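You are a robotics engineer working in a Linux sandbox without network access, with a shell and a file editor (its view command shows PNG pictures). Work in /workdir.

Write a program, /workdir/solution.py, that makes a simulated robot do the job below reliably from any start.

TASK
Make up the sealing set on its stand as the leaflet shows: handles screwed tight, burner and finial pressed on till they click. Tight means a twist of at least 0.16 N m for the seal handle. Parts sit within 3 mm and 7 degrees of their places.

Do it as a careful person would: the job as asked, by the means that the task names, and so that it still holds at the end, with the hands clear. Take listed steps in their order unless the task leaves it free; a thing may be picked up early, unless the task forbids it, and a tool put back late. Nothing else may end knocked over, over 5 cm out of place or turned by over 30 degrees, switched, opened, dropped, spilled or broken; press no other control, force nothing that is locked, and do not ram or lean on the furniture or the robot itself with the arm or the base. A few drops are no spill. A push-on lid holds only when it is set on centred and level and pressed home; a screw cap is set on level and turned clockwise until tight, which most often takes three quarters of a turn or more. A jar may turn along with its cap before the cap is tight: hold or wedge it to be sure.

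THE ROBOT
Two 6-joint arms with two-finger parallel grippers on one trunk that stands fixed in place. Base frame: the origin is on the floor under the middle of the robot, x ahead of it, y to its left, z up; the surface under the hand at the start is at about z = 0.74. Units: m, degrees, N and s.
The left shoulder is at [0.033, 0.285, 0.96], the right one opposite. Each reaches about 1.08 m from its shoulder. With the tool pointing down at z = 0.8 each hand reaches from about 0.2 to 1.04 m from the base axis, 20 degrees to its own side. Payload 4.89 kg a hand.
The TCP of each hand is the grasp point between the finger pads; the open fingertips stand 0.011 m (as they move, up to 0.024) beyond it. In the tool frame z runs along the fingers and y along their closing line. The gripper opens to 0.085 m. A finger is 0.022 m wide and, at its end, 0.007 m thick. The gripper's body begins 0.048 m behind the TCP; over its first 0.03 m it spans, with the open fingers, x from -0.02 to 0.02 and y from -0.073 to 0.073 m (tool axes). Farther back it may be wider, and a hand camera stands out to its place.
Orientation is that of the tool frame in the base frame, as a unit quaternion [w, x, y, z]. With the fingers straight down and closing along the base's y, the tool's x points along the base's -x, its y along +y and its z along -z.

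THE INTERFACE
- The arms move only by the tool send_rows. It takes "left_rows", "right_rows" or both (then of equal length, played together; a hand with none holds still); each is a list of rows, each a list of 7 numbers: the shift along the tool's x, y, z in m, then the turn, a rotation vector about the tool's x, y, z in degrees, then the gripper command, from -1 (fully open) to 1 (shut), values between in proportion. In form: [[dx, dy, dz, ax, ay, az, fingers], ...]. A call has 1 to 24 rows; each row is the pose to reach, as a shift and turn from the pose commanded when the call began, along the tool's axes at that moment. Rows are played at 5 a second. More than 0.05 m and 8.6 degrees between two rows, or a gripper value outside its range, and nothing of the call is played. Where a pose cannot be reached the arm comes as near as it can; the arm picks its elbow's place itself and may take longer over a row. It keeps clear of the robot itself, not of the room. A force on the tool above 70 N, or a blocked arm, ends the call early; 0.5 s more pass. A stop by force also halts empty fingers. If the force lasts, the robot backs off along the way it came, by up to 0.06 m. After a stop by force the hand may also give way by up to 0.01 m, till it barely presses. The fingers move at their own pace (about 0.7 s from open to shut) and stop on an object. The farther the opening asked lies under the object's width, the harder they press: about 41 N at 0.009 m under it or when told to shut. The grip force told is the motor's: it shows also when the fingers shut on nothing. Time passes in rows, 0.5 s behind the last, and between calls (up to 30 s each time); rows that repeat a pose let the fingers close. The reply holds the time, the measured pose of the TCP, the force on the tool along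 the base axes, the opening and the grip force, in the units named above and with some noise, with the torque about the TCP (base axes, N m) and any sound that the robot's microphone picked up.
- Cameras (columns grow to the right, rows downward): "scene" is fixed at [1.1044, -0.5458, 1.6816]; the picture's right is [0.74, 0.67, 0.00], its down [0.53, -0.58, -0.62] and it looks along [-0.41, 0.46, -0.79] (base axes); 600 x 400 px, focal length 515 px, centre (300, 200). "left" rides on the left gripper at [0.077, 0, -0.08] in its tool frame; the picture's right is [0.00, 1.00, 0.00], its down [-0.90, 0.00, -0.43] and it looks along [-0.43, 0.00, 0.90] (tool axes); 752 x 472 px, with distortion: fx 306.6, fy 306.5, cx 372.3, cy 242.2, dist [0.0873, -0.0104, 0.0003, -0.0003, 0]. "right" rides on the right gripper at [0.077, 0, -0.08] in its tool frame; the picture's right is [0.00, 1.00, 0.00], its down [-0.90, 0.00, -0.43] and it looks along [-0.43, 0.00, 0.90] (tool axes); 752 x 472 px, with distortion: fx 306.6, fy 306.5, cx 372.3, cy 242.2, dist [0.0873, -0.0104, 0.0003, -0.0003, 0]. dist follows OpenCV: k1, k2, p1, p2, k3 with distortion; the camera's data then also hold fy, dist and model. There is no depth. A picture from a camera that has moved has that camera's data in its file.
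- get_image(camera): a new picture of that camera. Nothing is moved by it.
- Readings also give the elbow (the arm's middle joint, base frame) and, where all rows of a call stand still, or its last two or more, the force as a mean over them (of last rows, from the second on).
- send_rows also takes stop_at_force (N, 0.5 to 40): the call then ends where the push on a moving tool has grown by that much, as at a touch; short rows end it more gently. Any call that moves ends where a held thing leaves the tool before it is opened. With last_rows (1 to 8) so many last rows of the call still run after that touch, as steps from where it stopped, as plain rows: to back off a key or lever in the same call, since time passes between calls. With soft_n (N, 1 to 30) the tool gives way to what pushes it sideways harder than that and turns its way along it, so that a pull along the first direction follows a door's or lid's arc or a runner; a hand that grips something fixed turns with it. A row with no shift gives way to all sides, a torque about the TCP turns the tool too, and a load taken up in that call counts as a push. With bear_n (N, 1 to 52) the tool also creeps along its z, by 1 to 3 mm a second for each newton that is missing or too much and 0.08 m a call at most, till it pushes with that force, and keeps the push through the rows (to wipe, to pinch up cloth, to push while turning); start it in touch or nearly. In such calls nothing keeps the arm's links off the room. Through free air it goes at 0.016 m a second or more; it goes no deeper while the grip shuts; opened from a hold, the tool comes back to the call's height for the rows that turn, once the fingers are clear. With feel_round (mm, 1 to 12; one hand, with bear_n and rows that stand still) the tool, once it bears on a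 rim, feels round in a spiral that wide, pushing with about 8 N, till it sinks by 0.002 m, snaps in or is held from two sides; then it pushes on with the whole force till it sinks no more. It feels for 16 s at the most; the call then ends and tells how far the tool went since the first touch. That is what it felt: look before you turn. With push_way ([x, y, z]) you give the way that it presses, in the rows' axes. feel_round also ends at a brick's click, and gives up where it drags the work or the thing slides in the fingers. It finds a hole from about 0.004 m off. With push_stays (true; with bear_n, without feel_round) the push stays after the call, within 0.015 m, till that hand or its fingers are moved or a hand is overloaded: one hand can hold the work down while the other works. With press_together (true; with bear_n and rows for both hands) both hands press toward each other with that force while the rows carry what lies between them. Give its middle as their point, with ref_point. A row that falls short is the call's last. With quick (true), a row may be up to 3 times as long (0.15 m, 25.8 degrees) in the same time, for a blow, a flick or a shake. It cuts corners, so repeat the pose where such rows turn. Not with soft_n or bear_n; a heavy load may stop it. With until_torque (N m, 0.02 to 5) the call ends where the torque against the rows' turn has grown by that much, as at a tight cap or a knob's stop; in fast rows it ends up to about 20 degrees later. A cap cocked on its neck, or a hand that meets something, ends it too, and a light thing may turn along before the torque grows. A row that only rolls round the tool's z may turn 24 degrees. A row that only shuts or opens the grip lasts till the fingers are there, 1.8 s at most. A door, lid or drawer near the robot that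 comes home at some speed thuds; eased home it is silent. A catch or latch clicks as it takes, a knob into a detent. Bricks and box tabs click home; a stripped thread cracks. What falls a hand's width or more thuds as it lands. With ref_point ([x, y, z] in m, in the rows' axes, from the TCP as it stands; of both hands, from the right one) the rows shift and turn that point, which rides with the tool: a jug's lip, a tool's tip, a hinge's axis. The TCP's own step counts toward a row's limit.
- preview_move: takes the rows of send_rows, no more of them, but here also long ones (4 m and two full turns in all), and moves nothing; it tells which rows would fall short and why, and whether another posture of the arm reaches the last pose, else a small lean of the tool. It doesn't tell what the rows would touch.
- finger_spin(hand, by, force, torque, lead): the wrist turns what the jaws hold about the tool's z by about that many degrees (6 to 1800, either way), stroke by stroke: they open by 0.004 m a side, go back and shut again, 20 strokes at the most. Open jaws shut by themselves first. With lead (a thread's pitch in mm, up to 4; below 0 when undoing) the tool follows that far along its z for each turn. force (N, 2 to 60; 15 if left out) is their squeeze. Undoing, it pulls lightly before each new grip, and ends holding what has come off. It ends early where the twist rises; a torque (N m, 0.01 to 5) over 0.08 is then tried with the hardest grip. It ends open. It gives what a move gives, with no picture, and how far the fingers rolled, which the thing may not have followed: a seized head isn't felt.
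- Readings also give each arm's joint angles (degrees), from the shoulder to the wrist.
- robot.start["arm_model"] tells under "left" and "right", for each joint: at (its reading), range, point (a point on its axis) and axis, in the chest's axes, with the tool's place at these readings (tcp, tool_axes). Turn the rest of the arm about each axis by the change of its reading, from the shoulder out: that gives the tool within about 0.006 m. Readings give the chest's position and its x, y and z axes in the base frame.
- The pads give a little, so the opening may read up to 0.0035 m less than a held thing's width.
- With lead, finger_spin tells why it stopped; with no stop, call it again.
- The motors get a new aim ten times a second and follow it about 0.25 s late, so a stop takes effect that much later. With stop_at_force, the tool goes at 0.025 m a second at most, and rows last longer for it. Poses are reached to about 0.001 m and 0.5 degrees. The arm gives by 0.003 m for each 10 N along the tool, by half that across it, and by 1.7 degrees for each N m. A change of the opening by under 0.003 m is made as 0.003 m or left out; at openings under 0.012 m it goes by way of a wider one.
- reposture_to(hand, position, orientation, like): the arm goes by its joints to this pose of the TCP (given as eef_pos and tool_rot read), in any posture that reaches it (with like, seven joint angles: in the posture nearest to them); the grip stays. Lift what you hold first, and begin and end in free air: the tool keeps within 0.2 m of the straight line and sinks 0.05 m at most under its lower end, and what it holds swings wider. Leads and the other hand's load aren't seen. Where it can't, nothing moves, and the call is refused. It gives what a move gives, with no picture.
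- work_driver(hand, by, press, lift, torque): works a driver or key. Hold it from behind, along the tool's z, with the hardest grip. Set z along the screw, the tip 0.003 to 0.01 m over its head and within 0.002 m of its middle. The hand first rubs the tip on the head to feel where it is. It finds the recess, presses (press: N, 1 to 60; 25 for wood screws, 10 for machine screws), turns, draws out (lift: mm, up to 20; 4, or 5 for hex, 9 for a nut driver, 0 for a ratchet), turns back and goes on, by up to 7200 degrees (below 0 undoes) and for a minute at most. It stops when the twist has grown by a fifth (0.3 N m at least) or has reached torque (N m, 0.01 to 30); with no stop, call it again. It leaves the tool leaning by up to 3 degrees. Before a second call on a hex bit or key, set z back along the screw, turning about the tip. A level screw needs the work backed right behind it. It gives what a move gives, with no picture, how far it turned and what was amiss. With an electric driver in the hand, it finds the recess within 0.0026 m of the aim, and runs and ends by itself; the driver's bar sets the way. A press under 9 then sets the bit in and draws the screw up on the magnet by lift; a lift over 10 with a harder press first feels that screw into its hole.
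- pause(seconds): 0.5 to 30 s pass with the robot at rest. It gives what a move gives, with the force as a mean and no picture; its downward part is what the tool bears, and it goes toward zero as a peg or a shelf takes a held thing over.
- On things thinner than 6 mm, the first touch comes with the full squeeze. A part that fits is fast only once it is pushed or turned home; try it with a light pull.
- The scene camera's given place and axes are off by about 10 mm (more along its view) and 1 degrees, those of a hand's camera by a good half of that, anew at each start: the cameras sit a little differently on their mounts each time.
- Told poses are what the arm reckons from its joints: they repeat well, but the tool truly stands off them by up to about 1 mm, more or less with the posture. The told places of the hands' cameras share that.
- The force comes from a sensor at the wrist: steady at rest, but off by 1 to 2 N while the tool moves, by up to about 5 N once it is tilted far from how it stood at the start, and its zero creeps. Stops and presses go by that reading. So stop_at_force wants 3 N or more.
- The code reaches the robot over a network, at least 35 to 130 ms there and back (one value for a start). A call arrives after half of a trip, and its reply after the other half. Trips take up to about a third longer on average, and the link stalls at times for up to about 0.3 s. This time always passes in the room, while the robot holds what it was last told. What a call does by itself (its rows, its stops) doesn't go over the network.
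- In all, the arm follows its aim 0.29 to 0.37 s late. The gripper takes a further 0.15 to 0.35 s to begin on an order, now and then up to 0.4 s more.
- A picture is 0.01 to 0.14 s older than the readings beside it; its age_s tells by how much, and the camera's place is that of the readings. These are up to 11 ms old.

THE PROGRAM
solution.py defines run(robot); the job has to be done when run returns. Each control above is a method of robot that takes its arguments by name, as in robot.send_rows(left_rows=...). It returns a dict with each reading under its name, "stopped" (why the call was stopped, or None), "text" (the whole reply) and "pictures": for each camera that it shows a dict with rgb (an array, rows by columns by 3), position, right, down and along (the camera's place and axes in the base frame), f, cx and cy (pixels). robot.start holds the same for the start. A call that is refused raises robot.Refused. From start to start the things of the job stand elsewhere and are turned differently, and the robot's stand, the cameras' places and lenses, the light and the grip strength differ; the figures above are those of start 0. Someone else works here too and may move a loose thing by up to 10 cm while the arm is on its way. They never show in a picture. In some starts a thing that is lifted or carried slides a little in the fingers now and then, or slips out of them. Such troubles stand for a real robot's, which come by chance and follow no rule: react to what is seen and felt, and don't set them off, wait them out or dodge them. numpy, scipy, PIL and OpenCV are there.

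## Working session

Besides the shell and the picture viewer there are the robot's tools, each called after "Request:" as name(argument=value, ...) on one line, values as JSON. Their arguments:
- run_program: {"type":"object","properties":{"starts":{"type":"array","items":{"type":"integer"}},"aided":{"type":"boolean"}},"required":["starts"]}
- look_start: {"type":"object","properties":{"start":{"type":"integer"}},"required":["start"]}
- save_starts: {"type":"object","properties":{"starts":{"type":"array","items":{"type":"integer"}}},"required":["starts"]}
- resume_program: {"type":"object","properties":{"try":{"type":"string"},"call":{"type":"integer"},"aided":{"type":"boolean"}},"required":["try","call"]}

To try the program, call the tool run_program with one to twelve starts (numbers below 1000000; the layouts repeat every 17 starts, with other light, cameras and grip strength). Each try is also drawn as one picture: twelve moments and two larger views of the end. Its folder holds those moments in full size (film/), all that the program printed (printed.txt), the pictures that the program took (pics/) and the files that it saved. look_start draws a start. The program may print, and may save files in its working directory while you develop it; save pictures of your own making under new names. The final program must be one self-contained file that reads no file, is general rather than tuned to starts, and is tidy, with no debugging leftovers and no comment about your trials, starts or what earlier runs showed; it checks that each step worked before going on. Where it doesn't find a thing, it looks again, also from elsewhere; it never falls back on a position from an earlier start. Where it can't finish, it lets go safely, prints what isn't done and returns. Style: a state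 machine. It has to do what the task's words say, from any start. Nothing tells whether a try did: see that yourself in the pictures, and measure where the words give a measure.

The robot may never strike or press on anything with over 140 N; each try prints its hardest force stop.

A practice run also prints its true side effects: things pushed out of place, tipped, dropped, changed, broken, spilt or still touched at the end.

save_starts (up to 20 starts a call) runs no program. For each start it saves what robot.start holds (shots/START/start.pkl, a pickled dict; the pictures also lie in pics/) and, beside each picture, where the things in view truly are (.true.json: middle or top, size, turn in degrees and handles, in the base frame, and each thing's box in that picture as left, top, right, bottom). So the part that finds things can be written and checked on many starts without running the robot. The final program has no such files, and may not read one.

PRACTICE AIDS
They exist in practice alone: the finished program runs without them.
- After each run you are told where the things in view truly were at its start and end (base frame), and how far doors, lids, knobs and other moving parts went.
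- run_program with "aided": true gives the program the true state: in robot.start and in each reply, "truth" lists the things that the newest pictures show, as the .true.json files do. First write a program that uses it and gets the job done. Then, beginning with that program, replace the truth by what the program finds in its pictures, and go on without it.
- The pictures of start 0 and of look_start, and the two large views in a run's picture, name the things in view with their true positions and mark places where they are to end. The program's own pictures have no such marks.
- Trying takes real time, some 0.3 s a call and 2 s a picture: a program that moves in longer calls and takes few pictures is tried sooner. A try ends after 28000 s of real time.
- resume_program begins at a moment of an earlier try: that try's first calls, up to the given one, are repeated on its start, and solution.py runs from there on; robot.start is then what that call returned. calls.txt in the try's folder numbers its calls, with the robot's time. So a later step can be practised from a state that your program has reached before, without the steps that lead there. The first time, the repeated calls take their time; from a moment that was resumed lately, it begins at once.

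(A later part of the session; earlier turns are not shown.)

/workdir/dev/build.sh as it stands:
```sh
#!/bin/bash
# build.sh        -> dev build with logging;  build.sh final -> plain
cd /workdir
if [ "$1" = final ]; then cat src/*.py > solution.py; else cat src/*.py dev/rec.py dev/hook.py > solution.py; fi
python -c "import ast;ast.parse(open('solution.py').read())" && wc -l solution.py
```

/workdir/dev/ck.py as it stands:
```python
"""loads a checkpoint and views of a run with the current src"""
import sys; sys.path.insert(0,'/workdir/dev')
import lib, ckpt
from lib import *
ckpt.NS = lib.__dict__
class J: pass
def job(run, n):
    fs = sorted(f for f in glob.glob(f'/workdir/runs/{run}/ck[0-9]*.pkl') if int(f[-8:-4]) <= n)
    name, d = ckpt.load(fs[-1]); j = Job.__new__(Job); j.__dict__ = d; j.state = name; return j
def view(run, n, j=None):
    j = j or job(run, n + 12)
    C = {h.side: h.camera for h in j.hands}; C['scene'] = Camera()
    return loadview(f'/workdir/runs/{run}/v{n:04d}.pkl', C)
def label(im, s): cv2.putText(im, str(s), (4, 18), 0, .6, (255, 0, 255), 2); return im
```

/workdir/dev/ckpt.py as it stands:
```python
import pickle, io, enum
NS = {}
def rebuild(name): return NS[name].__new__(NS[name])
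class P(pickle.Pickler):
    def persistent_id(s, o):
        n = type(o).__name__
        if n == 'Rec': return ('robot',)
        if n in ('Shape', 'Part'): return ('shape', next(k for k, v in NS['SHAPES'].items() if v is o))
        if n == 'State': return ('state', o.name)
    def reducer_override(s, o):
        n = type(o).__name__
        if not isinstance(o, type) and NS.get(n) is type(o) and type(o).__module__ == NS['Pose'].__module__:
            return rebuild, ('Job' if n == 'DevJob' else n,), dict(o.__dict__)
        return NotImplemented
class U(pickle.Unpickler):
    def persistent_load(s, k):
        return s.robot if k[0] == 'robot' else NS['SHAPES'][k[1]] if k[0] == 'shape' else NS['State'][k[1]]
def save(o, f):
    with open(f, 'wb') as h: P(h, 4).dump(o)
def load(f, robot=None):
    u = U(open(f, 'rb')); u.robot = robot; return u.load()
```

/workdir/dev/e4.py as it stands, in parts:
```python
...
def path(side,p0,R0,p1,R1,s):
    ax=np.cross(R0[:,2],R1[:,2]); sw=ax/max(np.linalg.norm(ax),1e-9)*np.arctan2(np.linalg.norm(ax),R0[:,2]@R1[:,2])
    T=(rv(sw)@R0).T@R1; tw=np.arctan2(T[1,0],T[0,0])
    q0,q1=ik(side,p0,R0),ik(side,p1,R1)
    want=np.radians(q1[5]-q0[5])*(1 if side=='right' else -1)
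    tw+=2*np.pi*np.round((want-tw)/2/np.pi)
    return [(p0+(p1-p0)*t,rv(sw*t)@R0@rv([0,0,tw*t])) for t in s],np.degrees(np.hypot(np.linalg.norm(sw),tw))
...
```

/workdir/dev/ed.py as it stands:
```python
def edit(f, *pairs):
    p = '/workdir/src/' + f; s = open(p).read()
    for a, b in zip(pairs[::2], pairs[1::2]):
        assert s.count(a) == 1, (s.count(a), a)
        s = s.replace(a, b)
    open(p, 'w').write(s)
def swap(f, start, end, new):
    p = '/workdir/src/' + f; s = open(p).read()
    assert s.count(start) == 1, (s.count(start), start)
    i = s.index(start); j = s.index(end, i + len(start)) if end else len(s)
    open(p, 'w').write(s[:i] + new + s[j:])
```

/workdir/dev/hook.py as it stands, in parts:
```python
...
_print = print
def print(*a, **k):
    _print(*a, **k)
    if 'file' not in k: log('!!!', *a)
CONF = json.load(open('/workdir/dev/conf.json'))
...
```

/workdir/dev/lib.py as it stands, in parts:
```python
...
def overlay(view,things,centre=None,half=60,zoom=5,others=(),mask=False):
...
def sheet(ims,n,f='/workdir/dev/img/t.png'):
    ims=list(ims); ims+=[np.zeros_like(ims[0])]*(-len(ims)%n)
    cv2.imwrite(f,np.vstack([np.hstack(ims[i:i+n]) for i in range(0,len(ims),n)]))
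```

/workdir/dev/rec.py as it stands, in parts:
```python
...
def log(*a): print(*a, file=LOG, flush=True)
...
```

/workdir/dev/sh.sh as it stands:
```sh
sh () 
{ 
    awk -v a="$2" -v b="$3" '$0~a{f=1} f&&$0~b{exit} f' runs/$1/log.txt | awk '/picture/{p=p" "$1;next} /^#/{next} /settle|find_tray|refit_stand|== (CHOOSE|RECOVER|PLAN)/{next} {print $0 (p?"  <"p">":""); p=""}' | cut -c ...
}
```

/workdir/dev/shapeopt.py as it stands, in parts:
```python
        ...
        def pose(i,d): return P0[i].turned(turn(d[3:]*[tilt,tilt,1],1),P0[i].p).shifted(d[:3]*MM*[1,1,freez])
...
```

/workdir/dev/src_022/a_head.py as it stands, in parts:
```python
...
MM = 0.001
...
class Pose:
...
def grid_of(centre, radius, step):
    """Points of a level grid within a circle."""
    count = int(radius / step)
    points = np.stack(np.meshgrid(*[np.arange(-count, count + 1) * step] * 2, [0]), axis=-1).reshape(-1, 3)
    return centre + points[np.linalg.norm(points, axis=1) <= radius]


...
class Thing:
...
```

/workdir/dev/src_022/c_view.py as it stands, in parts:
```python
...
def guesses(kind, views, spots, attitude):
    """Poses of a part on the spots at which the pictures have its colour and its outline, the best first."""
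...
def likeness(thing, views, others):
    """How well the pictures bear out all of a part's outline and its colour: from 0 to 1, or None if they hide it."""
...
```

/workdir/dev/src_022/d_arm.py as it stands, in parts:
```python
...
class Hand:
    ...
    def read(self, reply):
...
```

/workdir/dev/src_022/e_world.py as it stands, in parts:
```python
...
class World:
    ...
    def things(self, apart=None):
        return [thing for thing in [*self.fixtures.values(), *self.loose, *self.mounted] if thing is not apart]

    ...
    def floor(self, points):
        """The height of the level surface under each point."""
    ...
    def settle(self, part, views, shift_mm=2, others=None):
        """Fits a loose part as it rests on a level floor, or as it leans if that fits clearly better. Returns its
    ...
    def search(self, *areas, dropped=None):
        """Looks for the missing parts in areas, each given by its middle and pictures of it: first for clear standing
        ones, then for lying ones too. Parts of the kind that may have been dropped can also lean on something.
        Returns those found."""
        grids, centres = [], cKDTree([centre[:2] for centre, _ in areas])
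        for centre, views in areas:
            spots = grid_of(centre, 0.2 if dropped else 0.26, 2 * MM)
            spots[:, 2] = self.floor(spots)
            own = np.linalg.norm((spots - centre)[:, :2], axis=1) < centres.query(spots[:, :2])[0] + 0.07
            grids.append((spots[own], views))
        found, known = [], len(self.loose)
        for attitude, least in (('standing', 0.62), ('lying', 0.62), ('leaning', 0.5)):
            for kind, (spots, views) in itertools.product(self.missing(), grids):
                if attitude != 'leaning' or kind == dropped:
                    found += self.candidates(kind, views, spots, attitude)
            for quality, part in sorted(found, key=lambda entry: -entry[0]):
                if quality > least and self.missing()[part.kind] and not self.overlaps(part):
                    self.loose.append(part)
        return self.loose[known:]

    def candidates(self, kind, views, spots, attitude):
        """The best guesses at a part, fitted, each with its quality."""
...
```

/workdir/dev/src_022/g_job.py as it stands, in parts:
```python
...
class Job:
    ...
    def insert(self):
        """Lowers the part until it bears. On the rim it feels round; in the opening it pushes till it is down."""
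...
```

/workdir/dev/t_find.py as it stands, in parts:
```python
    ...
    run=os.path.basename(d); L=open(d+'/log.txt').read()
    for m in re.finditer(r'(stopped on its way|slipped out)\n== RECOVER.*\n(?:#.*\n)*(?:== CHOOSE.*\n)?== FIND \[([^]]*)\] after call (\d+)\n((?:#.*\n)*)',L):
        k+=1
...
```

```bash
cd /workdir && awk '/APPROACH .burner/{f=1} f&&/PLAN .snuffer/{exit} f' runs/022_start1008/log.txt | grep -v "send_r" | grep -E "burner|picture|held|lower" | cut -c1-150; cat > /tmp/t.py <<'E'
import sys; sys.path.insert(0,'/workdir/dev')
from ck import *
run='022_start1008'
j=job(run,451); W=j.world
b=[p for p in W.loose if p.kind=='burner'][0]; W.loose.remove(b)
ims=[]
for ns in ((441,443,445),(447,449,451)):
    V=[view(run,n,j) for n in ns]
    spots=grid_of(np.array([.613,.038,0]),.03,2*MM); spots[:,2]=W.floor(spots)
    print([(round(s,2),p.pose.p*1000) for s,p in guesses('burner',V,spots,'standing')])
    print([(round(s,2),p.pose.p*1000,round(p.tilt)) for s,p in W.candidates('burner',V,spots,'standing')])
    p=Thing('burner',Pose((.6128,.038,.74))); print(W.settle(p,V),p.pose.p*1000,[likeness(p,[v],W.things()) for v in V])
    for v in V: ims.append(overlay(v,[p],p.middle,36,5))
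    for v in V: ims.append(overlay(v,[],p.middle,36,5))
sheet([cv2.resize(i,(220,220)) for i in ims],6)
E
grep -n "^def " -A3 dev/lib.py | head -40; python /tmp/t.py
```

```text
== APPROACH [burner] after call 431
#433 picture right
   settle 0.0s: burner like 0.78 d=[-0.71  0.54  0.  ] tilt 0
   settle 0.0s: burner like 0.33 d=[-1.02  0.51  0.  ] tilt 180
   settle 0.0s: burner like 0.76 d=[-0.  0.  0.] tilt 0
== GRASP [burner] after call 433
!!! burner, GRASP: the fingers shut to 0 mm, not on the part
== RECOVER [burner] after call 436
== CHOOSE [burner] after call 439
== FIND [burner] after call 439
#441 picture right
#443 picture right
#445 picture right
   fit_seated 0.1s: burner like 0.0 d=[ 0.05 -0.1   1.53] at [94.44 43.04 57.53]
   settle 0.0s: burner like 0.0 d=[-0.  0.  0.] tilt 0
       burner [613.12  34.71 740.24] tilt 15.0 az 96 yaw 96.4
#447 picture right
#449 picture right
#451 picture right
   fit_seated 0.1s: burner like 0.0 d=[0.34 0.18 0.37] at [94.07 42.85 56.37]
       burner [612.78  37.93 737.  ] tilt 0.0 az 0 yaw 0.0
== CHOOSE [burner] after call 451
== PLAN [burner] after call 451
== APPROACH [burner] after call 451
#453 picture right
   settle 0.0s: burner like 0.78 d=[0.35 0.73 0.  ] tilt 0
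   settle 0.0s: burner like 0.33 d=[0.07 0.51 0.  ] tilt 180
   settle 0.0s: burner like 0.78 d=[ 0. -0.  0.] tilt 0
== GRASP [burner] after call 453
== CARRY [burner] after call 457
#459 picture right
   fit_held 0.1s: d=[ 0.    0.28 -1.51] turn=[-0.01 -0.    0.  ] sup=(0.6963217854499817, 135)
== INSERT [burner] after call 459
   lower_to 0.0s: short -1.9 slid -1.5
== PRESS [burner] after call 464
#466 picture right
   fit_seated 0.0s: burner like 0.7 d=[-0.61  0.29 -0.51] at [94.4  42.48 55.49]
== CHECK [burner] after call 474
#475 picture right
   fit_seated 0.0s: burner like 0.7 d=[-0.09  0.16  1.4 ] at [94.45 42.3  55.4 ]
== CHOOSE [burner] after call 475
8:def cameras(c=None):
9-    C={'scene':Camera(),'left':Camera(),'right':Camera()}
10-    for k in (c or {}): C[k].mount,C[k].wood=c[k]
11-    return C
12:def loadview(f,C):
13-    d=pickle.load(open(f,'rb')); c=list(d['pictures'])[0]
14-    T=None
15-    if c!='scene':
--
22:def truth(s):
23-    T={}
24-    for c in ['scene','left','right']:
25-        for t in json.load(open(f'/workdir/shots/{s}/pics/000_{c}.true.json'))['things']: T[(t['name'],tuple(t['centre']))]=t
--
27:def overlay(view,things,centre=None,half=60,zoom=5,others=(),mask=False):
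28-    im=view.rgb[:,:,::-1].astype(np.uint8).copy()
29-    if mask:
30-        im[cv2.morphologyEx(view.free,cv2.MORPH_GRADIENT,np.ones((2,2),np.uint8))>0]=(255,0,255)
--
39:def sheet(ims,n,f='/workdir/dev/img/t.png'):
40-    ims=list(ims); ims+=[np.zeros_like(ims[0])]*(-len(ims)%n)
41-    cv2.imwrite(f,np.vstack([np.hstack(ims[i:i+n]) for i in range(0,len(ims),n)]))
[(np.float64(0.43), array([613.,  42., 740.])), (np.float64(0.41), array([613.,  34., 740.]))]
[(np.float64(0.59), array([612.88,  38.14, 740.  ]), 0), (np.float64(0.59), array([612.89,  38.07, 740.  ]), 0)]
0.7425700651354292 [612.89  38.1  740.  ] [0.5935151168353889, 0.8127783934275309, 0.7999723911136992]
[(np.float64(0.46), array([615.,  36., 740.])), (np.float64(0.43), array([609.,  40., 740.]))]
[(np.float64(0.53), array([612.58,  37.98, 740.  ]), 0), (np.float64(0.52), array([612.45,  38.03, 740.  ]), 0)]
0.6081544859390959 [612.54  38.01 740.  ] [0.7085399693106527, 0.7610032122413598, 0.35528896060888027]
```

View /workdir/dev/img/t.png

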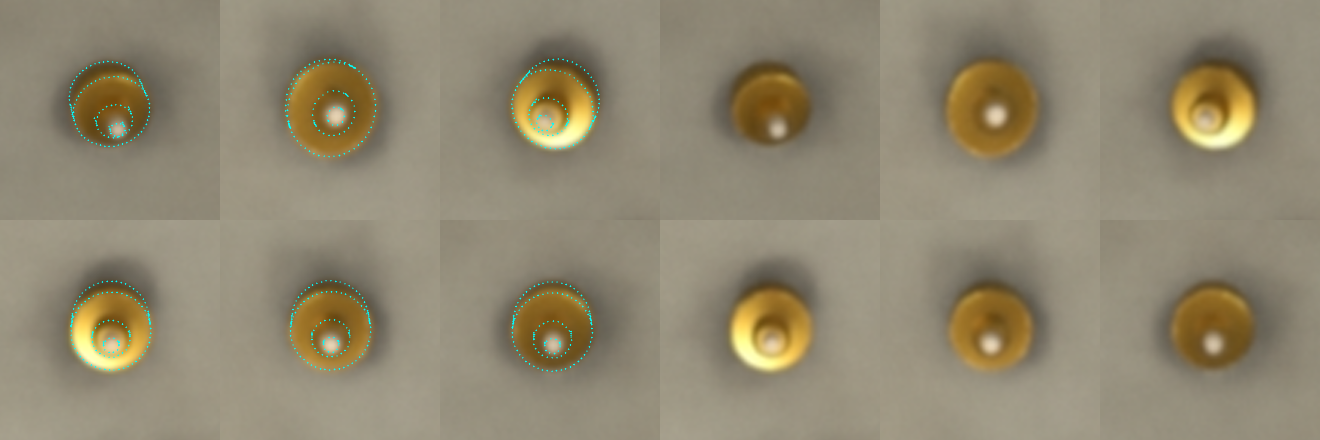

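```bash
cd /workdir/dev && python - <<'E'
from ed import *
edit('e_world.py', """                    found += self.candidates(kind, views, spots, attitude)
            for quality, part in sorted(found, key=lambda entry: -entry[0]):
""", """                    found += [(quality - 0.1 * (attitude == 'leaning'), quality, part)
                              for quality, part in self.candidates(kind, views, spots, attitude)]
            for _, quality, part in sorted(found, key=lambda entry: -entry[0]):
""", """        ones, then for lying ones too. Parts of the kind that may have been dropped can also lean on something.
        Returns those found.\"\"\"""", """        ones, then for lying ones too. Parts of the kind that may have been dropped can also lean on something, if
        that fits clearly better. Returns those found.\"\"\"""")
E
sed -i 's/(stopped on its way|slipped out)/(stopped on its way|slipped out|not on the part|not where it was)/' t_find.py
(timeout 570 python t_find.py '02*' 0 > /tmp/f0.txt 2>&1 & timeout 570 python t_find.py '02*' 1 > /tmp/f1.txt 2>&1; wait); cat /tmp/f0.txt /tmp/f1.txt | sort -n -k1,1 -k2,2 | grep -v " [01]s .* t0 z0" | cut -c1-160
```

```text
34 354 lamp 45s lamp t96 z-10 d8 0.81 
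34 377 lamp 44s lamp t100 z-10 d22 0.78 
34 401 lamp 45s lamp t96 z-10 d14 0.88 
34 633 finial 10s {'finial': 1}
35 53 die 1 17s die t18 z-10 d6 0.75 
35 83 die 2 2s die t90 z0 d131 0.91 
35 377 lamp 37s lamp t100 z-10 d7 0.82 
35 477 lamp 38s lamp t98 z-11 d8 0.81 
35 507 lamp 41s lamp t136 z-16 d12 0.86 
35 523 lamp 41s lamp t136 z-15 d8 0.90 
35 576 lamp 2s lamp t90 z0 d10 0.85 
36 52 die 1 54s die t51 z-1 d59 0.88 
36 87 die 2 64s die t48 z-14 d9 0.88 
36 296 die 3 3s die t90 z0 d116 0.88 
36 352 ferrule 3 0s 
36 424 handle 3 0s 
36 540 burner 29s {'burner': 1}
36 572 burner 2s burner t125 z0 d45 0.68 
36 696 red spool 0s red spool t26 z0 d69 0.95 
36 798 baton 3 (green) 11s green baton t74 z-3 d194 0.79 
42 83 die 3 53s die t77 z4 d175 0.65 
42 140 ferrule 3 0s 
42 157 ferrule 3 13s {'ferrule': 1}
42 185 ferrule 3 26s {'ferrule': 1}
42 207 ferrule 3 31s {'ferrule': 1}
42 282 ferrule 3 31s {'ferrule': 1}
42 365 ferrule 3 15s {'ferrule': 1}
42 390 handle 1 0s 
42 540 burner 26s {'burner': 1}
42 624 snuffer 15s snuffer t90 z0 d109 0.75 
42 634 snuffer 27s {'snuffer': 1}
1008 439 burner 14s burner t0 z0 d59 0.75 
1011 239 handle 3 5s handle t86 z0 d7 0.99 
1011 412 baton 1 (red) 1s red baton t90 z0 d57 1.00 
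1013 186 handle 2 5s handle t86 z0 d37 0.83 
1014 232 handle 3 2s handle t86 z0 d2 0.96 
```

```bash
cd /workdir && python - <<'E'
s=open('dev/hook.py').read()
s=s.replace("""    _print(*a, **k)
    if 'file' not in k: log('!!!', *a)""","""    if 'file' in k or not (CONF.get('drop') and ', ' in str(a[0]) and ': the' in str(a[0])): _print(*a, **k)
    if 'file' not in k: log('!!!', *a)""")
open('dev/hook.py','w').write(s)
E
echo '{"drop": {"die":0.25,"ferrule":0.3,"handle":0.25,"lamp":0.4,"burner":0.5,"snuffer":0.5,"spool":0.25,"finial":0.6,"baton":0.4}, "seed": 2, "cap": 2600}' > dev/conf.json && dev/build.sh
```

```text
2254 solution.py
```

Request:
run_program(starts=[1003,1004,1005,1007,1009,1011,1012,1014])

```text
start 1003: the program ran to its end; ended at 1331 s after 620 calls; force stops 0; side effects: none; picture: runs/023_start1003/film.png
truly, at the start (base frame, m): sealing stand middle [0.759, -0.035, 0.777], turned -167.0 degrees; seal die middle [0.786, -0.354, 0.769], turned 94.0 degrees; seal ferrule middle [0.72, -0.352, 0.751], turned 88.0 degrees; seal die middle [0.788, -0.294, 0.769], turned 83.0 degrees; seal ferrule middle [0.706, -0.282, 0.751], turned -107.0 degrees; seal die middle [0.79, -0.234, 0.769], turned 91.0 degrees; seal ferrule middle [0.744, -0.245, 0.751], turned -104.0 degrees; spirit lamp middle [0.685, 0.187, 0.769], turned 176.0 degrees; lamp snuffer middle [0.711, 0.305, 0.758], turned 85.0 degrees; ribbon spool middle [0.798, 0.304, 0.753], turned -4.0 degrees; ribbon spool middle [0.778, 0.176, 0.753], turned 85.0 degrees; wax baton middle [0.64, 0.312, 0.79], turned 85.0 degrees; wax baton middle [0.633, 0.229, 0.79], turned 85.0 degrees; wax baton middle [0.629, 0.187, 0.79], turned 85.0 degrees; wax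 baton middle [0.637, 0.271, 0.79], turned 85.0 degrees; seal handle middle [0.652, -0.349, 0.779], turned 88.0 degrees
truly, at the end (base frame, m): sealing stand middle [0.83, -0.035, 0.777], turned -168.0 degrees; seal die middle [0.814, -0.084, 0.778], turned 100.0 degrees; seal ferrule middle [0.935, -0.058, 0.786], turned 113.0 degrees; seal die middle [0.936, -0.058, 0.778], turned 10.0 degrees; seal ferrule middle [0.814, -0.084, 0.786], turned -104.0 degrees; seal die middle [0.875, -0.071, 0.778], turned 100.0 degrees; seal ferrule middle [0.875, -0.071, 0.786], turned -89.0 degrees; spirit lamp middle [0.748, -0.097, 0.778], turned 172.0 degrees; lamp snuffer middle [0.748, -0.097, 0.821], turned 52.0 degrees; ribbon spool middle [0.734, -0.011, 0.776], turned 107.0 degrees; ribbon spool middle [0.736, -0.012, 0.793], turned 67.0 degrees; wax baton middle [0.918, 0.036, 0.799], turned -168.0 degrees; wax baton middle [0.877, 0.026, 0.799], turned 12.0 degrees; wax baton middle [0.835, 0.018, 0.799], turned 102.0 degrees; wax baton middle [0.795, 0.009, 0.799], turned 102.0 degrees; seal handle middle [0.936, -0.058, 0.826], turned -176.0 degrees
The sealing set is made up.
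time 1331.0 calls 620

start 1004: the program ran to its end; ended at 1451 s after 643 calls; force stops 0; side effects: none; picture: runs/023_start1004/film.png
truly, at the start (base frame, m): sealing stand middle [0.677, -0.092, 0.777], turned 0.0 degrees; seal die middle [0.745, -0.428, 0.769], turned 97.0 degrees; seal ferrule middle [0.679, -0.429, 0.751], turned 91.0 degrees; seal die middle [0.743, -0.368, 0.769], turned 86.0 degrees; seal ferrule middle [0.677, -0.369, 0.751], turned 91.0 degrees; seal die middle [0.742, -0.308, 0.769], turned 94.0 degrees; seal ferrule middle [0.676, -0.309, 0.751], turned 91.0 degrees; spirit lamp middle [0.663, 0.102, 0.769], turned 93.0 degrees; lamp snuffer middle [0.642, 0.227, 0.758], turned 91.0 degrees; ribbon spool middle [0.721, 0.176, 0.753], turned 91.0 degrees; ribbon spool middle [0.734, 0.303, 0.748], turned 25.0 degrees; wax baton middle [0.571, 0.227, 0.79], turned 91.0 degrees; wax baton middle [0.573, 0.143, 0.79], turned 91.0 degrees; wax baton middle [0.574, 0.101, 0.79], turned 91.0 degrees; wax baton middle [0.572, 0.185, 0.79], turned 91.0 degrees; seal handle middle [0.611, -0.431, 0.779], turned 91.0 degrees
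truly, at the end (base frame, m): sealing stand middle [0.677, -0.092, 0.777], turned 0.0 degrees; seal die middle [0.703, -0.047, 0.778], turned 88.0 degrees; seal ferrule middle [0.58, -0.048, 0.786], turned 141.0 degrees; seal die middle [0.579, -0.048, 0.778], turned 88.0 degrees; seal ferrule middle [0.703, -0.047, 0.786], turned 106.0 degrees; seal die middle [0.641, -0.047, 0.778], turned 88.0 degrees; seal ferrule middle [0.64, -0.048, 0.786], turned 104.0 degrees; spirit lamp middle [0.772, -0.048, 0.778], turned 79.0 degrees; lamp snuffer middle [0.771, -0.048, 0.821], turned 62.0 degrees; ribbon spool middle [0.766, -0.134, 0.776], turned 77.0 degrees; ribbon spool middle [0.766, -0.134, 0.793], turned 107.0 degrees; wax baton middle [0.577, -0.143, 0.799], turned -180.0 degrees; wax baton middle [0.62, -0.143, 0.799], turned -179.0 degrees; wax baton middle [0.662, -0.143, 0.799], turned 90.0 degrees; wax baton middle [0.704, -0.142, 0.799], turned 90.0 degrees; seal handle middle [0.579, -0.048, 0.826], turned -72.0 degrees
The sealing set is made up.
time 1450.9 calls 643

start 1005: the program ran to its end; ended at 1324 s after 590 calls; force stops 0; side effects: none; picture: runs/023_start1005/film.png
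truly, at the start (base frame, m): sealing stand middle [0.723, -0.044, 0.777], turned 73.0 degrees; seal die middle [0.718, -0.375, 0.769], turned 83.0 degrees; seal ferrule middle [0.654, -0.36, 0.751], turned 77.0 degrees; seal die middle [0.731, -0.317, 0.769], turned 72.0 degrees; seal ferrule middle [0.646, -0.293, 0.751], turned -13.0 degrees; seal die middle [0.745, -0.258, 0.769], turned 80.0 degrees; seal ferrule middle [0.68, -0.243, 0.751], turned 77.0 degrees; spirit lamp middle [0.738, 0.157, 0.769], turned -43.0 degrees; lamp snuffer middle [0.778, 0.285, 0.758], turned 77.0 degrees; ribbon spool middle [0.843, 0.216, 0.753], turned 77.0 degrees; ribbon spool middle [0.827, 0.149, 0.753], turned 77.0 degrees; wax baton middle [0.709, 0.302, 0.79], turned 77.0 degrees; wax baton middle [0.691, 0.22, 0.79], turned 77.0 degrees; wax baton middle [0.681, 0.179, 0.79], turned 77.0 degrees; wax baton middle [0.7, 0.261, 0.79], turned 77.0 degrees; seal handle middle [0.587, -0.345, 0.779], turned 77.0 degrees
truly, at the end (base frame, m): sealing stand middle [0.722, -0.043, 0.777], turned 73.0 degrees; seal die middle [0.65, -0.124, 0.778], turned 70.0 degrees; seal ferrule middle [0.686, -0.005, 0.786], turned 91.0 degrees; seal die middle [0.687, -0.005, 0.778], turned 70.0 degrees; seal ferrule middle [0.65, -0.124, 0.786], turned -14.0 degrees; seal die middle [0.669, -0.064, 0.778], turned -20.0 degrees; seal ferrule middle [0.669, -0.064, 0.786], turned 58.0 degrees; spirit lamp middle [0.71, 0.059, 0.778], turned -91.0 degrees; lamp snuffer middle [0.71, 0.059, 0.821], turned 109.0 degrees; ribbon spool middle [0.789, 0.027, 0.776], turned 95.0 degrees; ribbon spool middle [0.789, 0.028, 0.793], turned 75.0 degrees; wax baton middle [0.753, -0.113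, 0.799], turned -107.0 degrees; wax baton middle [0.741, -0.154, 0.799], turned -17.0 degrees; wax baton middle [0.765, -0.074, 0.799], turned -17.0 degrees; wax baton middle [0.778, -0.034, 0.799], turned -107.0 degrees; seal handle middle [0.669, -0.064, 0.826], turned -109.0 degrees
finial, PLAN: no part can be got at
The sealing set is made up.
time 1323.5 calls 590

start 1007: the program ran to its end; ended at 1506 s after 681 calls; force stops 0; side effects: none; picture: runs/023_start1007/film.png
truly, at the start (base frame, m): sealing stand middle [0.717, -0.11, 0.777], turned 78.0 degrees; seal die middle [0.728, -0.436, 0.769], turned 86.0 degrees; seal ferrule middle [0.663, -0.424, 0.751], turned 80.0 degrees; seal die middle [0.738, -0.377, 0.769], turned 75.0 degrees; seal ferrule middle [0.673, -0.365, 0.751], turned 80.0 degrees; seal die middle [0.749, -0.318, 0.769], turned 83.0 degrees; seal ferrule middle [0.71, -0.299, 0.751], turned -34.0 degrees; spirit lamp middle [0.735, 0.108, 0.769], turned 80.0 degrees; lamp snuffer middle [0.756, 0.227, 0.758], turned 80.0 degrees; ribbon spool middle [0.891, 0.283, 0.748], turned -173.0 degrees; ribbon spool middle [0.811, 0.093, 0.753], turned 80.0 degrees; wax baton middle [0.686, 0.24, 0.79], turned 80.0 degrees; wax baton middle [0.671, 0.157, 0.79], turned 80.0 degrees; wax baton middle [0.664, 0.116, 0.79], turned 80.0 degrees; wax baton middle [0.679, 0.199, 0.79], turned 80.0 degrees; seal handle middle [0.596, -0.412, 0.779], turned 80.0 degrees
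truly, at the end (base frame, m): sealing stand middle [0.717, -0.109, 0.777], turned 78.0 degrees; seal die middle [0.678, -0.075, 0.778], turned 78.0 degrees; seal ferrule middle [0.653, -0.197, 0.786], turned 95.0 degrees; seal die middle [0.666, -0.136, 0.778], turned 76.0 degrees; seal ferrule middle [0.677, -0.075, 0.786], turned -139.0 degrees; seal die middle [0.653, -0.196, 0.778], turned 76.0 degrees; seal ferrule middle [0.666, -0.136, 0.786], turned -96.0 degrees; spirit lamp middle [0.695, -0.009, 0.778], turned 83.0 degrees; lamp snuffer middle [0.695, -0.008, 0.821], turned 53.0 degrees; ribbon spool middle [0.776, -0.032, 0.776], turned 116.0 degrees; ribbon spool middle [0.776, -0.031, 0.793], turned -49.0 degrees; wax baton middle [0.754, -0.177, 0.799], turned 79.0 degrees; wax baton middle [0.746, -0.218, 0.799], turned -12.0 degrees; wax baton middle [0.762, -0.139, 0.799], turned 168.0 degrees; wax baton middle [0.771, -0.094, 0.799], turned -102.0 degrees; seal handle middle [0.653, -0.196, 0.826], turned -96.0 degrees
burner, PLAN: no part can be got at
The sealing set is made up.
time 1505.8 calls 681

start 1009: the program ran to its end; ended at 1117 s after 553 calls; force stops 0; side effects: none; picture: runs/023_start1009/film.png
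truly, at the start (base frame, m): sealing stand middle [0.761, -0.037, 0.777], turned 83.0 degrees; seal die middle [0.755, -0.365, 0.769], turned 85.0 degrees; seal ferrule middle [0.691, -0.352, 0.751], turned 79.0 degrees; seal die middle [0.76, -0.232, 0.769], turned -151.0 degrees; seal ferrule middle [0.702, -0.294, 0.751], turned 79.0 degrees; seal die middle [0.805, -0.233, 0.769], turned -103.0 degrees; seal ferrule middle [0.714, -0.235, 0.751], turned 79.0 degrees; spirit lamp middle [0.772, 0.179, 0.769], turned 79.0 degrees; lamp snuffer middle [0.795, 0.297, 0.758], turned 79.0 degrees; ribbon spool middle [0.949, 0.352, 0.748], turned 33.0 degrees; ribbon spool middle [0.848, 0.162, 0.753], turned 79.0 degrees; wax baton middle [0.725, 0.311, 0.79], turned 79.0 degrees; wax baton middle [0.709, 0.229, 0.79], turned 79.0 degrees; wax baton middle [0.701, 0.187, 0.79], turned 79.0 degrees; wax baton middle [0.717, 0.27, 0.79], turned 79.0 degrees; seal handle middle [0.624, -0.339, 0.779], turned 79.0 degrees
truly, at the end (base frame, m): sealing stand middle [0.761, -0.037, 0.777], turned 83.0 degrees; seal die middle [0.705, -0.129, 0.778], turned 81.0 degrees; seal ferrule middle [0.72, -0.005, 0.786], turned 134.0 degrees; seal die middle [0.72, -0.006, 0.778], turned 171.0 degrees; seal ferrule middle [0.712, -0.067, 0.786], turned 88.0 degrees; seal die middle [0.713, -0.068, 0.778], turned -99.0 degrees; seal ferrule middle [0.706, -0.129, 0.786], turned 83.0 degrees; spirit lamp middle [0.731, 0.061, 0.778], turned 43.0 degrees; lamp snuffer middle [0.73, 0.062, 0.821], turned 57.0 degrees; ribbon spool middle [0.814, 0.045, 0.776], turned 1.0 degrees; ribbon spool middle [0.814, 0.045, 0.793], turned 72.0 degrees; wax baton middle [0.804, -0.101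, 0.799], turned 83.0 degrees; wax baton middle [0.799, -0.142, 0.799], turned -7.0 degrees; wax baton middle [0.809, -0.059, 0.799], turned -7.0 degrees; wax baton middle [0.814, -0.017, 0.799], turned -7.0 degrees; seal handle middle [0.713, -0.068, 0.826], turned -110.0 degrees
The sealing set is made up.
time 1116.4 calls 553

start 1011: the program ran to its end; ended at 2171 s after 1105 calls; force stops 0; side effects: none; picture: runs/023_start1011/film.png
truly, at the start (base frame, m): sealing stand middle [0.771, 0.259, 0.777], turned 20.0 degrees; seal die middle [0.858, -0.056, 0.769], turned 111.0 degrees; seal ferrule middle [0.794, -0.073, 0.751], turned 105.0 degrees; seal die middle [0.843, 0.002, 0.769], turned 100.0 degrees; seal ferrule middle [0.779, -0.015, 0.751], turned 105.0 degrees; seal die middle [0.828, 0.06, 0.769], turned 108.0 degrees; seal ferrule middle [0.764, 0.043, 0.751], turned 105.0 degrees; spirit lamp middle [0.637, 0.441, 0.769], turned 105.0 degrees; lamp snuffer middle [0.607, 0.557, 0.758], turned 105.0 degrees; ribbon spool middle [0.724, 0.676, 0.748], turned -126.0 degrees; ribbon spool middle [0.713, 0.459, 0.753], turned 105.0 degrees; wax baton middle [0.538, 0.54, 0.79], turned 105.0 degrees; wax baton middle [0.559, 0.459, 0.79], turned 105.0 degrees; wax baton middle [0.57, 0.418, 0.79], turned 105.0 degrees; wax baton middle [0.549, 0.5, 0.79], turned 105.0 degrees; seal handle middle [0.728, -0.09, 0.779], turned 105.0 degrees
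truly, at the end (base frame, m): sealing stand middle [0.771, 0.259, 0.777], turned 20.0 degrees; seal die middle [0.78, 0.31, 0.778], turned -163.0 degrees; seal ferrule middle [0.722, 0.289, 0.786], turned 133.0 degrees; seal die middle [0.722, 0.289, 0.778], turned 107.0 degrees; seal ferrule middle [0.78, 0.31, 0.786], turned 121.0 degrees; seal die middle [0.663, 0.268, 0.778], turned 107.0 degrees; seal ferrule middle [0.664, 0.267, 0.786], turned 113.0 degrees; spirit lamp middle [0.845, 0.331, 0.778], turned 50.0 degrees; lamp snuffer middle [0.846, 0.332, 0.821], turned 80.0 degrees; ribbon spool middle [0.868, 0.249, 0.776], turned -151.0 degrees; ribbon spool middle [0.868, 0.249, 0.793], turned 83.0 degrees; wax baton middle [0.694, 0.178, 0.799], turned 19.0 degrees; wax baton middle [0.733, 0.192, 0.799], turned 20.0 degrees; wax baton middle [0.773, 0.207, 0.799], turned 109.0 degrees; wax baton middle [0.812, 0.221, 0.799], turned 110.0 degrees; seal handle middle [0.663, 0.268, 0.826], turned -75.0 degrees
The sealing set is made up.
time 2171.0 calls 1105

start 1012: the program ran to its end; ended at 1305 s after 556 calls; force stops 0; side effects: none; picture: runs/023_start1012/film.png
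truly, at the start (base frame, m): sealing stand middle [0.793, 0.134, 0.777], turned -2.0 degrees; seal die middle [0.875, -0.141, 0.769], turned 107.0 degrees; seal ferrule middle [0.81, -0.153, 0.751], turned 101.0 degrees; seal die middle [0.864, -0.082, 0.769], turned 96.0 degrees; seal ferrule middle [0.799, -0.094, 0.751], turned 101.0 degrees; seal die middle [0.853, -0.023, 0.769], turned 104.0 degrees; seal ferrule middle [0.788, -0.035, 0.751], turned 101.0 degrees; spirit lamp middle [0.699, 0.367, 0.769], turned 18.0 degrees; lamp snuffer middle [0.669, 0.489, 0.758], turned 101.0 degrees; ribbon spool middle [0.755, 0.451, 0.753], turned 101.0 degrees; ribbon spool middle [0.768, 0.383, 0.753], turned 101.0 degrees; wax baton middle [0.599, 0.477, 0.79], turned 101.0 degrees; wax baton middle [0.614, 0.394, 0.79], turned 101.0 degrees; wax baton middle [0.622, 0.353, 0.79], turned 101.0 degrees; wax baton middle [0.606, 0.435, 0.79], turned 101.0 degrees; seal handle middle [0.743, -0.166, 0.779], turned 101.0 degrees
truly, at the end (base frame, m): sealing stand middle [0.863, 0.155, 0.777], turned -1.0 degrees; seal die middle [0.89, 0.2, 0.778], turned 176.0 degrees; seal ferrule middle [0.89, 0.199, 0.786], turned 110.0 degrees; seal die middle [0.828, 0.201, 0.778], turned 86.0 degrees; seal ferrule middle [0.766, 0.202, 0.786], turned 126.0 degrees; seal die middle [0.766, 0.202, 0.778], turned 86.0 degrees; seal ferrule middle [0.829, 0.201, 0.786], turned 82.0 degrees; spirit lamp middle [0.958, 0.196, 0.778], turned -65.0 degrees; lamp snuffer middle [0.958, 0.197, 0.821], turned -45.0 degrees; ribbon spool middle [0.951, 0.111, 0.776], turned 127.0 degrees; ribbon spool middle [0.951, 0.111, 0.793], turned 70.0 degrees; wax baton middle [0.762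, 0.107, 0.799], turned -1.0 degrees; wax baton middle [0.804, 0.107, 0.799], turned -91.0 degrees; wax baton middle [0.846, 0.105, 0.799], turned 89.0 degrees; wax baton middle [0.888, 0.105, 0.799], turned 89.0 degrees; seal handle middle [0.828, 0.201, 0.826], turned -81.0 degrees
The sealing set is made up.
time 1305.4 calls 556

start 1014: the program ran to its end; ended at 1869 s after 779 calls; force stops 0; side effects: none; picture: runs/023_start1014/film.png
truly, at the start (base frame, m): sealing stand middle [0.741, -0.044, 0.777], turned 24.0 degrees; seal die middle [0.753, -0.356, 0.769], turned 96.0 degrees; seal ferrule middle [0.687, -0.356, 0.751], turned 90.0 degrees; seal die middle [0.753, -0.296, 0.769], turned 85.0 degrees; seal ferrule middle [0.687, -0.296, 0.751], turned 90.0 degrees; seal die middle [0.753, -0.236, 0.769], turned 93.0 degrees; seal ferrule middle [0.687, -0.236, 0.751], turned 90.0 degrees; spirit lamp middle [0.666, 0.181, 0.769], turned 90.0 degrees; lamp snuffer middle [0.666, 0.301, 0.758], turned 90.0 degrees; ribbon spool middle [0.744, 0.248, 0.753], turned 90.0 degrees; ribbon spool middle [0.747, 0.364, 0.748], turned 24.0 degrees; wax baton middle [0.595, 0.302, 0.79], turned 90.0 degrees; wax baton middle [0.595, 0.218, 0.79], turned 90.0 degrees; wax baton middle [0.595, 0.176, 0.79], turned 90.0 degrees; wax baton middle [0.595, 0.26, 0.79], turned 90.0 degrees; seal handle middle [0.619, -0.356, 0.779], turned 90.0 degrees
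truly, at the end (base frame, m): sealing stand middle [0.741, -0.044, 0.777], turned 24.0 degrees; seal die middle [0.747, 0.008, 0.778], turned 112.0 degrees; seal ferrule middle [0.633, -0.044, 0.786], turned 112.0 degrees; seal die middle [0.69, -0.018, 0.778], turned -158.0 degrees; seal ferrule middle [0.69, -0.018, 0.786], turned 88.0 degrees; seal die middle [0.634, -0.043, 0.778], turned 112.0 degrees; seal ferrule middle [0.746, 0.007, 0.786], turned 43.0 degrees; spirit lamp middle [0.81, 0.033, 0.778], turned 85.0 degrees; lamp snuffer middle [0.809, 0.033, 0.821], turned -153.0 degrees; ribbon spool middle [0.839, -0.047, 0.776], turned 81.0 degrees; ribbon spool middle [0.839, -0.047, 0.793], turned -51.0 degrees; wax baton middle [0.709, -0.113, 0.799], turned 24.0 degrees; wax baton middle [0.67, -0.131, 0.799], turned 24.0 degrees; wax baton middle [0.747, -0.096, 0.799], turned 115.0 degrees; wax baton middle [0.786, -0.08, 0.799], turned 114.0 degrees; seal handle middle [0.634, -0.043, 0.826], turned -45.0 degrees
snuffer, PLAN: no part can be got at
The sealing set is made up.
time 1869.0 calls 779
```

```bash
cd /workdir && echo '{}' > dev/conf.json; for d in runs/023*; do echo $d drops $(grep -c "FORCED" $d/log.txt) snap $(grep -c "heard: snap" $d/log.txt) leant $(grep -c leant $d/log.txt) left $(grep -c "left the tool" $d/log.txt); grep '!!!' $d/log.txt | grep -v "CARRY: the .* stopped on its way" | grep ': ' | uniq -c | cut -c1-120; done; for s in 1003 1012; do grep -n "refit_stand" runs/023_start$s/log.txt | awk '{k=int(substr($5,2)/10)} k!=p{print} {p=k}' | cut -c1-120 | head -8; done
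```

```text
runs/023_start1003 drops 5 snap 2 leant 0 left 1
      1 !!! die 1, GRASP: the right arm was stopped on its way
      1 !!! ferrule 1, APPROACH: the part lies the other way round
runs/023_start1004 drops 6 snap 2 leant 0 left 0
      1 !!! finial, APPROACH: the part is not where it was
      1 !!! finial, APPROACH: there is less room for the fingers than there seemed to be
      2 !!! baton 3 (green), APPROACH: there is no room for the right arm
runs/023_start1005 drops 8 snap 2 leant 0 left 0
      1 !!! finial, APPROACH: there is less room for the fingers than there seemed to be
      1 !!! finial, PLAN: no part can be got at
runs/023_start1007 drops 6 snap 2 leant 0 left 2
      1 !!! burner, PLAN: no part can be got at
      1 !!! baton 4 (blue), CHECK: the part is not in its place
      2 !!! baton 4 (blue), INSERT: the part does not go in
runs/023_start1009 drops 5 snap 2 leant 0 left 0
      1 !!! handle 3, APPROACH: there is less room for the fingers than there seemed to be
runs/023_start1011 drops 2 snap 1 leant 0 left 0
      1 !!! finial, PRESS: the part is not in its place
     11 !!! finial, FIND: the part is nowhere to be seen
runs/023_start1012 drops 6 snap 2 leant 0 left 0
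runs/023_start1014 drops 9 snap 2 leant 0 left 0
      1 !!! die 2, CHECK: the part is not in its place
      1 !!! snuffer, PLAN: no part can be got at
      1 !!! snuffer, CHECK: the part is not in its place
      1 !!! snuffer, APPROACH: there is less room for the fingers than there seemed to be
      1 !!! baton 2 (red), APPROACH: there is less room for the fingers than there seemed to be
      3 !!! baton 2 (red), GRASP: the fingers shut to 0 mm, not on the part
      1 !!! baton 2 (red), APPROACH: the part is not where it was
103:   refit_stand 0.0s: True [759.2  -35.14 739.96] tilt 0.0 az 0 yaw -167.1
151:   refit_stand 0.1s: True [830.17 -34.54 739.88] tilt 0.0 az 0 yaw -167.9
447:   refit_stand 0.0s: True [829.9  -34.41 739.94] tilt 0.0 az 0 yaw -168.0
508:   refit_stand 0.0s: True [830.23 -34.81 739.88] tilt 0.0 az 0 yaw -167.9
538:   refit_stand 0.0s: True [829.88 -34.41 739.98] tilt 0.0 az 0 yaw -168.0
680:   refit_stand 0.0s: True [830.48 -34.95 740.08] tilt 0.0 az 0 yaw -167.9
106:   refit_stand 0.1s: True [863.65 155.08 740.42] tilt 0.0 az 0 yaw -1.2
```

```bash
cd /workdir; sed -n '96,152p' runs/023_start1003/log.txt | grep -v settle | cut -c1-135 | awk '!/send_r/ || 1' | tail -34; echo; sed -n '88,108p' runs/023_start1012/log.txt | grep -v settle| cut -c1-135; . dev/sh.sh; W=150; echo; sh 023_start1011 'PLAN .finial' 'nowhere' | head -32
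```

```text
   refit_stand 0.0s: True [759.2  -35.14 739.96] tilt 0.0 az 0 yaw -167.1
   fit_seated 0.0s: die like 0.0 d=[-0.46 -0.18 -4.21] at [-97.52  45.07   9.79]
   search 0.4s missing {}
       die [ 790.13 -233.66  745.  ] tilt 0.0 az 0 yaw -0.7
== CHOOSE [die 1] after call 57
== PLAN [die 1] after call 57
   plan_step 3.2s: right cost 3.8 pitch 0 tip [ 0.  0. 18.] open 35.0 final True pick [ 787.7  -294.37  745.  ] tilt 0.0 az 0 yaw -8.4 
== APPROACH [die 1] after call 57
#58 t=109.9 send_r r 13 q p=[ 787.8 -294.7  838.5] F=[0.2, -0.3, 0.0] T=[0.07, 0.01, 0.03] w=34.8/0.1
#59 picture right
== GRASP [die 1] after call 59
#60 t=111.3 send_r r 2 q p=[ 787.7 -294.6  838.4] F=[0.1, -0.3, 0.0] T=[0.04, 0.0, 0.01] w=34.8/0.0
#61 t=114.2 send_r r 11 {'stop_at_force': 5} p=[ 787.7 -294.6  786.9] F=[0.0, -0.3, 0.2] T=[0.03, -0.01, 0.0] w=34.8/0.1
#62 t=115.7 send_r r 1 {} p=[ 787.8 -294.6  787. ] F=[0.5, 0.0, 0.1] T=[0.0, -0.01, 0.0] w=26.0/50.8
#63 t=117.4 send_r r 5 q p=[ 787.5 -294.7  807.2] F=[-0.5, 0.1, -1.7] T=[-0.01, -0.07, 0.0] w=26.0/50.8
== CARRY [die 1] after call 63
   FORCED DROP at row 11 of 15
#64 t=121.2 send_r r 15 q p=[865.1 -56.8 841.9] F=[-0.2, -0.4, 0.5] T=[0.08, -0.02, 0.01] w=31.2/0.1
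#65 t=122.7 send_r r 1 {} p=[865.2 -56.8 842. ] F=[-0.5, -0.2, 0.1] T=[0.04, -0.07, 0.0] w=0.0/37.9
!!! die 1, CARRY: the right arm was stopped on its way
== RECOVER [die 1] after call 65
#66 t=123.8 send_r r 2 {} p=[865.1 -56.8 842. ] F=[0.2, -0.2, 0.3] T=[0.04, 0.02, 0.0] w=0.0/38.3
#67 t=125.1 send_r r 1 {} p=[865.2 -56.8 842. ] F=[-0.2, -0.3, 0.2] T=[0.07, -0.03, 0.0] w=8.0/0.1
#68 t=127.0 send_r r 6 q p=[864.7 -57.1 902.1] F=[0.2, -0.3, -0.4] T=[0.07, 0.03, -0.02] w=8.0/0.2
== CHOOSE [die 1] after call 68
== FIND [die 1] after call 68
#69 t=129.0 send_r r 6 q p=[861.4 -51.9 957.4] F=[0.1, -0.6, 0.2] T=[0.1, 0.0, -0.01] w=84.8/0.1
#70 picture right
#71 t=131.6 send_r r 9 q p=[862.  -62.3 957.4] F=[0.2, 0.1, -0.3] T=[0.0, 0.04, 0.01] w=84.8/0.1
#72 picture right
#73 t=134.2 send_r r 9 q p=[852.8 -66.9 957.7] F=[0.3, -0.2, -0.3] T=[0.05, 0.03, 0.01] w=84.8/0.0
#74 picture right
   refit_stand 0.1s: True [830.17 -34.54 739.88] tilt 0.0 az 0 yaw -167.9
   fit_seated 0.1s: die like 0.4 d=[-0.14 -0.2   0.18] at [-97.82  45.16  14.18]

== CARRY [die 1] after call 47
   FORCED DROP at row 1 of 12
#48 t=94.8 send_r l 5 q p=[796.9  42.1 852.2] F=[0.4, 1.0, 0.3] T=[-0.13, 0.05, 0.0] w=31.1/0.0
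#49 t=96.3 send_r l 1 {} p=[796.6  41.7 851.7] F=[-0.4, 0.5, 0.1] T=[-0.06, -0.06, 0.0] w=0.0/38.8
!!! die 1, CARRY: the left arm was stopped on its way
== RECOVER [die 1] after call 49
#50 t=97.4 send_r l 2 {} p=[796.6  41.7 851.8] F=[-0.5, 0.4, 0.1] T=[-0.05, -0.09, 0.0] w=0.0/38.6
#51 t=99.4 send_r l 1 {} p=[796.6  41.7 851.8] F=[-0.8, 0.6, 0.3] T=[-0.08, -0.12, 0.0] w=7.9/0.0
#52 t=101.3 send_r l 6 q p=[796.7  41.4 912.3] F=[-0.1, 0.8, -0.7] T=[-0.09, -0.02, -0.02] w=7.9/0.1
== CHOOSE [die 1] after call 52
== FIND [die 1] after call 52
#53 t=103.7 send_r l 8 q p=[797.7  35.7 957.6] F=[-0.2, 1.5, -0.1] T=[-0.2, -0.02, 0.01] w=85.1/0.0
#54 picture left
#55 t=106.3 send_r l 9 q p=[790.6  43.1 957.4] F=[0.0, 0.4, 0.2] T=[-0.06, -0.02, 0.01] w=85.1/0.1
#56 picture left
#57 t=109.0 send_r l 9 q p=[799.9  47.4 957.4] F=[-0.2, 0.5, 0.3] T=[-0.07, -0.04, 0.0] w=85.1/0.1
#58 picture left
   find_tray 0.1s: seal tray True [799.8  -94.62 740.  ] tilt 0.0 az 0 yaw 10.5
   refit_stand 0.1s: True [863.65 155.08 740.42] tilt 0.0 az 0 yaw -1.2
   fit_seated 0.0s: die like 0.0 d=[ 0.1  -0.   -7.82] at [-97.9   45.     6.18]

   plan_step 0.8s: left cost 4.0 pitch 0 tip [-3.  0.  4.] open 26.6 final True pick [720.07 584.68 745.  ] tilt 0.0 az 0 yaw 15.0 goal [867.48 249.08
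== APPROACH [finial] after call 359
== GRASP [finial] after call 361  < #361>
== CARRY [finial] after call 365
   FORCED DROP at row 6 of 16
!!! finial, CARRY: the left arm was stopped on its way
== FIND [finial] after call 369
   fit_seated 0.1s: finial like 0.02 d=[ 0.6  -0.5   2.86] at [ 88.4  -42.67  68.86]  < #371 #373 #375>
   search 0.2s missing {}
       finial [795.26 430.27 740.  ] tilt 0.0 az 0 yaw 0.0
   plan_step 0.2s: left cost 2.3 pitch 0 tip [0. 0. 4.] open 26.6 final True pick [795.26 430.27 740.  ] tilt 0.0 az 0 yaw 15.0 goal [867.2  248.96 80
== APPROACH [finial] after call 375
== GRASP [finial] after call 377  < #377>
== CARRY [finial] after call 381
   fit_held 0.1s: d=[0.   0.69 0.23] turn=[-0.01 -0.01 -0.  ] sup=(0.4169965982437134, 73)  < #383>
== INSERT [finial] after call 383
   lower_to 0.0s: short 9.3 slid 0.2
   is_caught 0.0s: False
   lower_to 0.0s: short 8.6 slid 0.2
   is_caught 0.0s: False
   lower_to 0.0s: short 3.3 slid 0.2
   lower_to 0.0s: short 3.3 slid 0.2
== PRESS [finial] after call 399
   plan_fastening 0.1s: left cost 0.0 pitch 0 tip [ 0.  0. 21.] open 0.0 final True pick [867.54 249.07 805.67] tilt 0.0 az 0 yaw 4.7 goal [867.54 249
   fit_seated 0.0s: finial like 0.05 d=[0.16 0.05 2.3 ] at [ 88.17 -42.01  68.3 ]  < #401>
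   fit_seated 0.1s: finial like 0.12 d=[0.4  0.02 2.29] at [ 88.38 -42.11  68.29]  < #403 #405 #407>
!!! finial, PRESS: the part is not in its place
== FIND [finial] after call 408
   fit_seated 0.0s: finial like 0.11 d=[-0.7   0.07  6.  ] at [ 87.36 -41.7   72.  ]  < #410 #412 #414>
   search 7.2s missing {'finial': 1}
   search 0.9s missing {'finial': 1}  < #416 #418 #420>
   search 0.4s missing {'finial': 1}  < #422 #424 #426>
```

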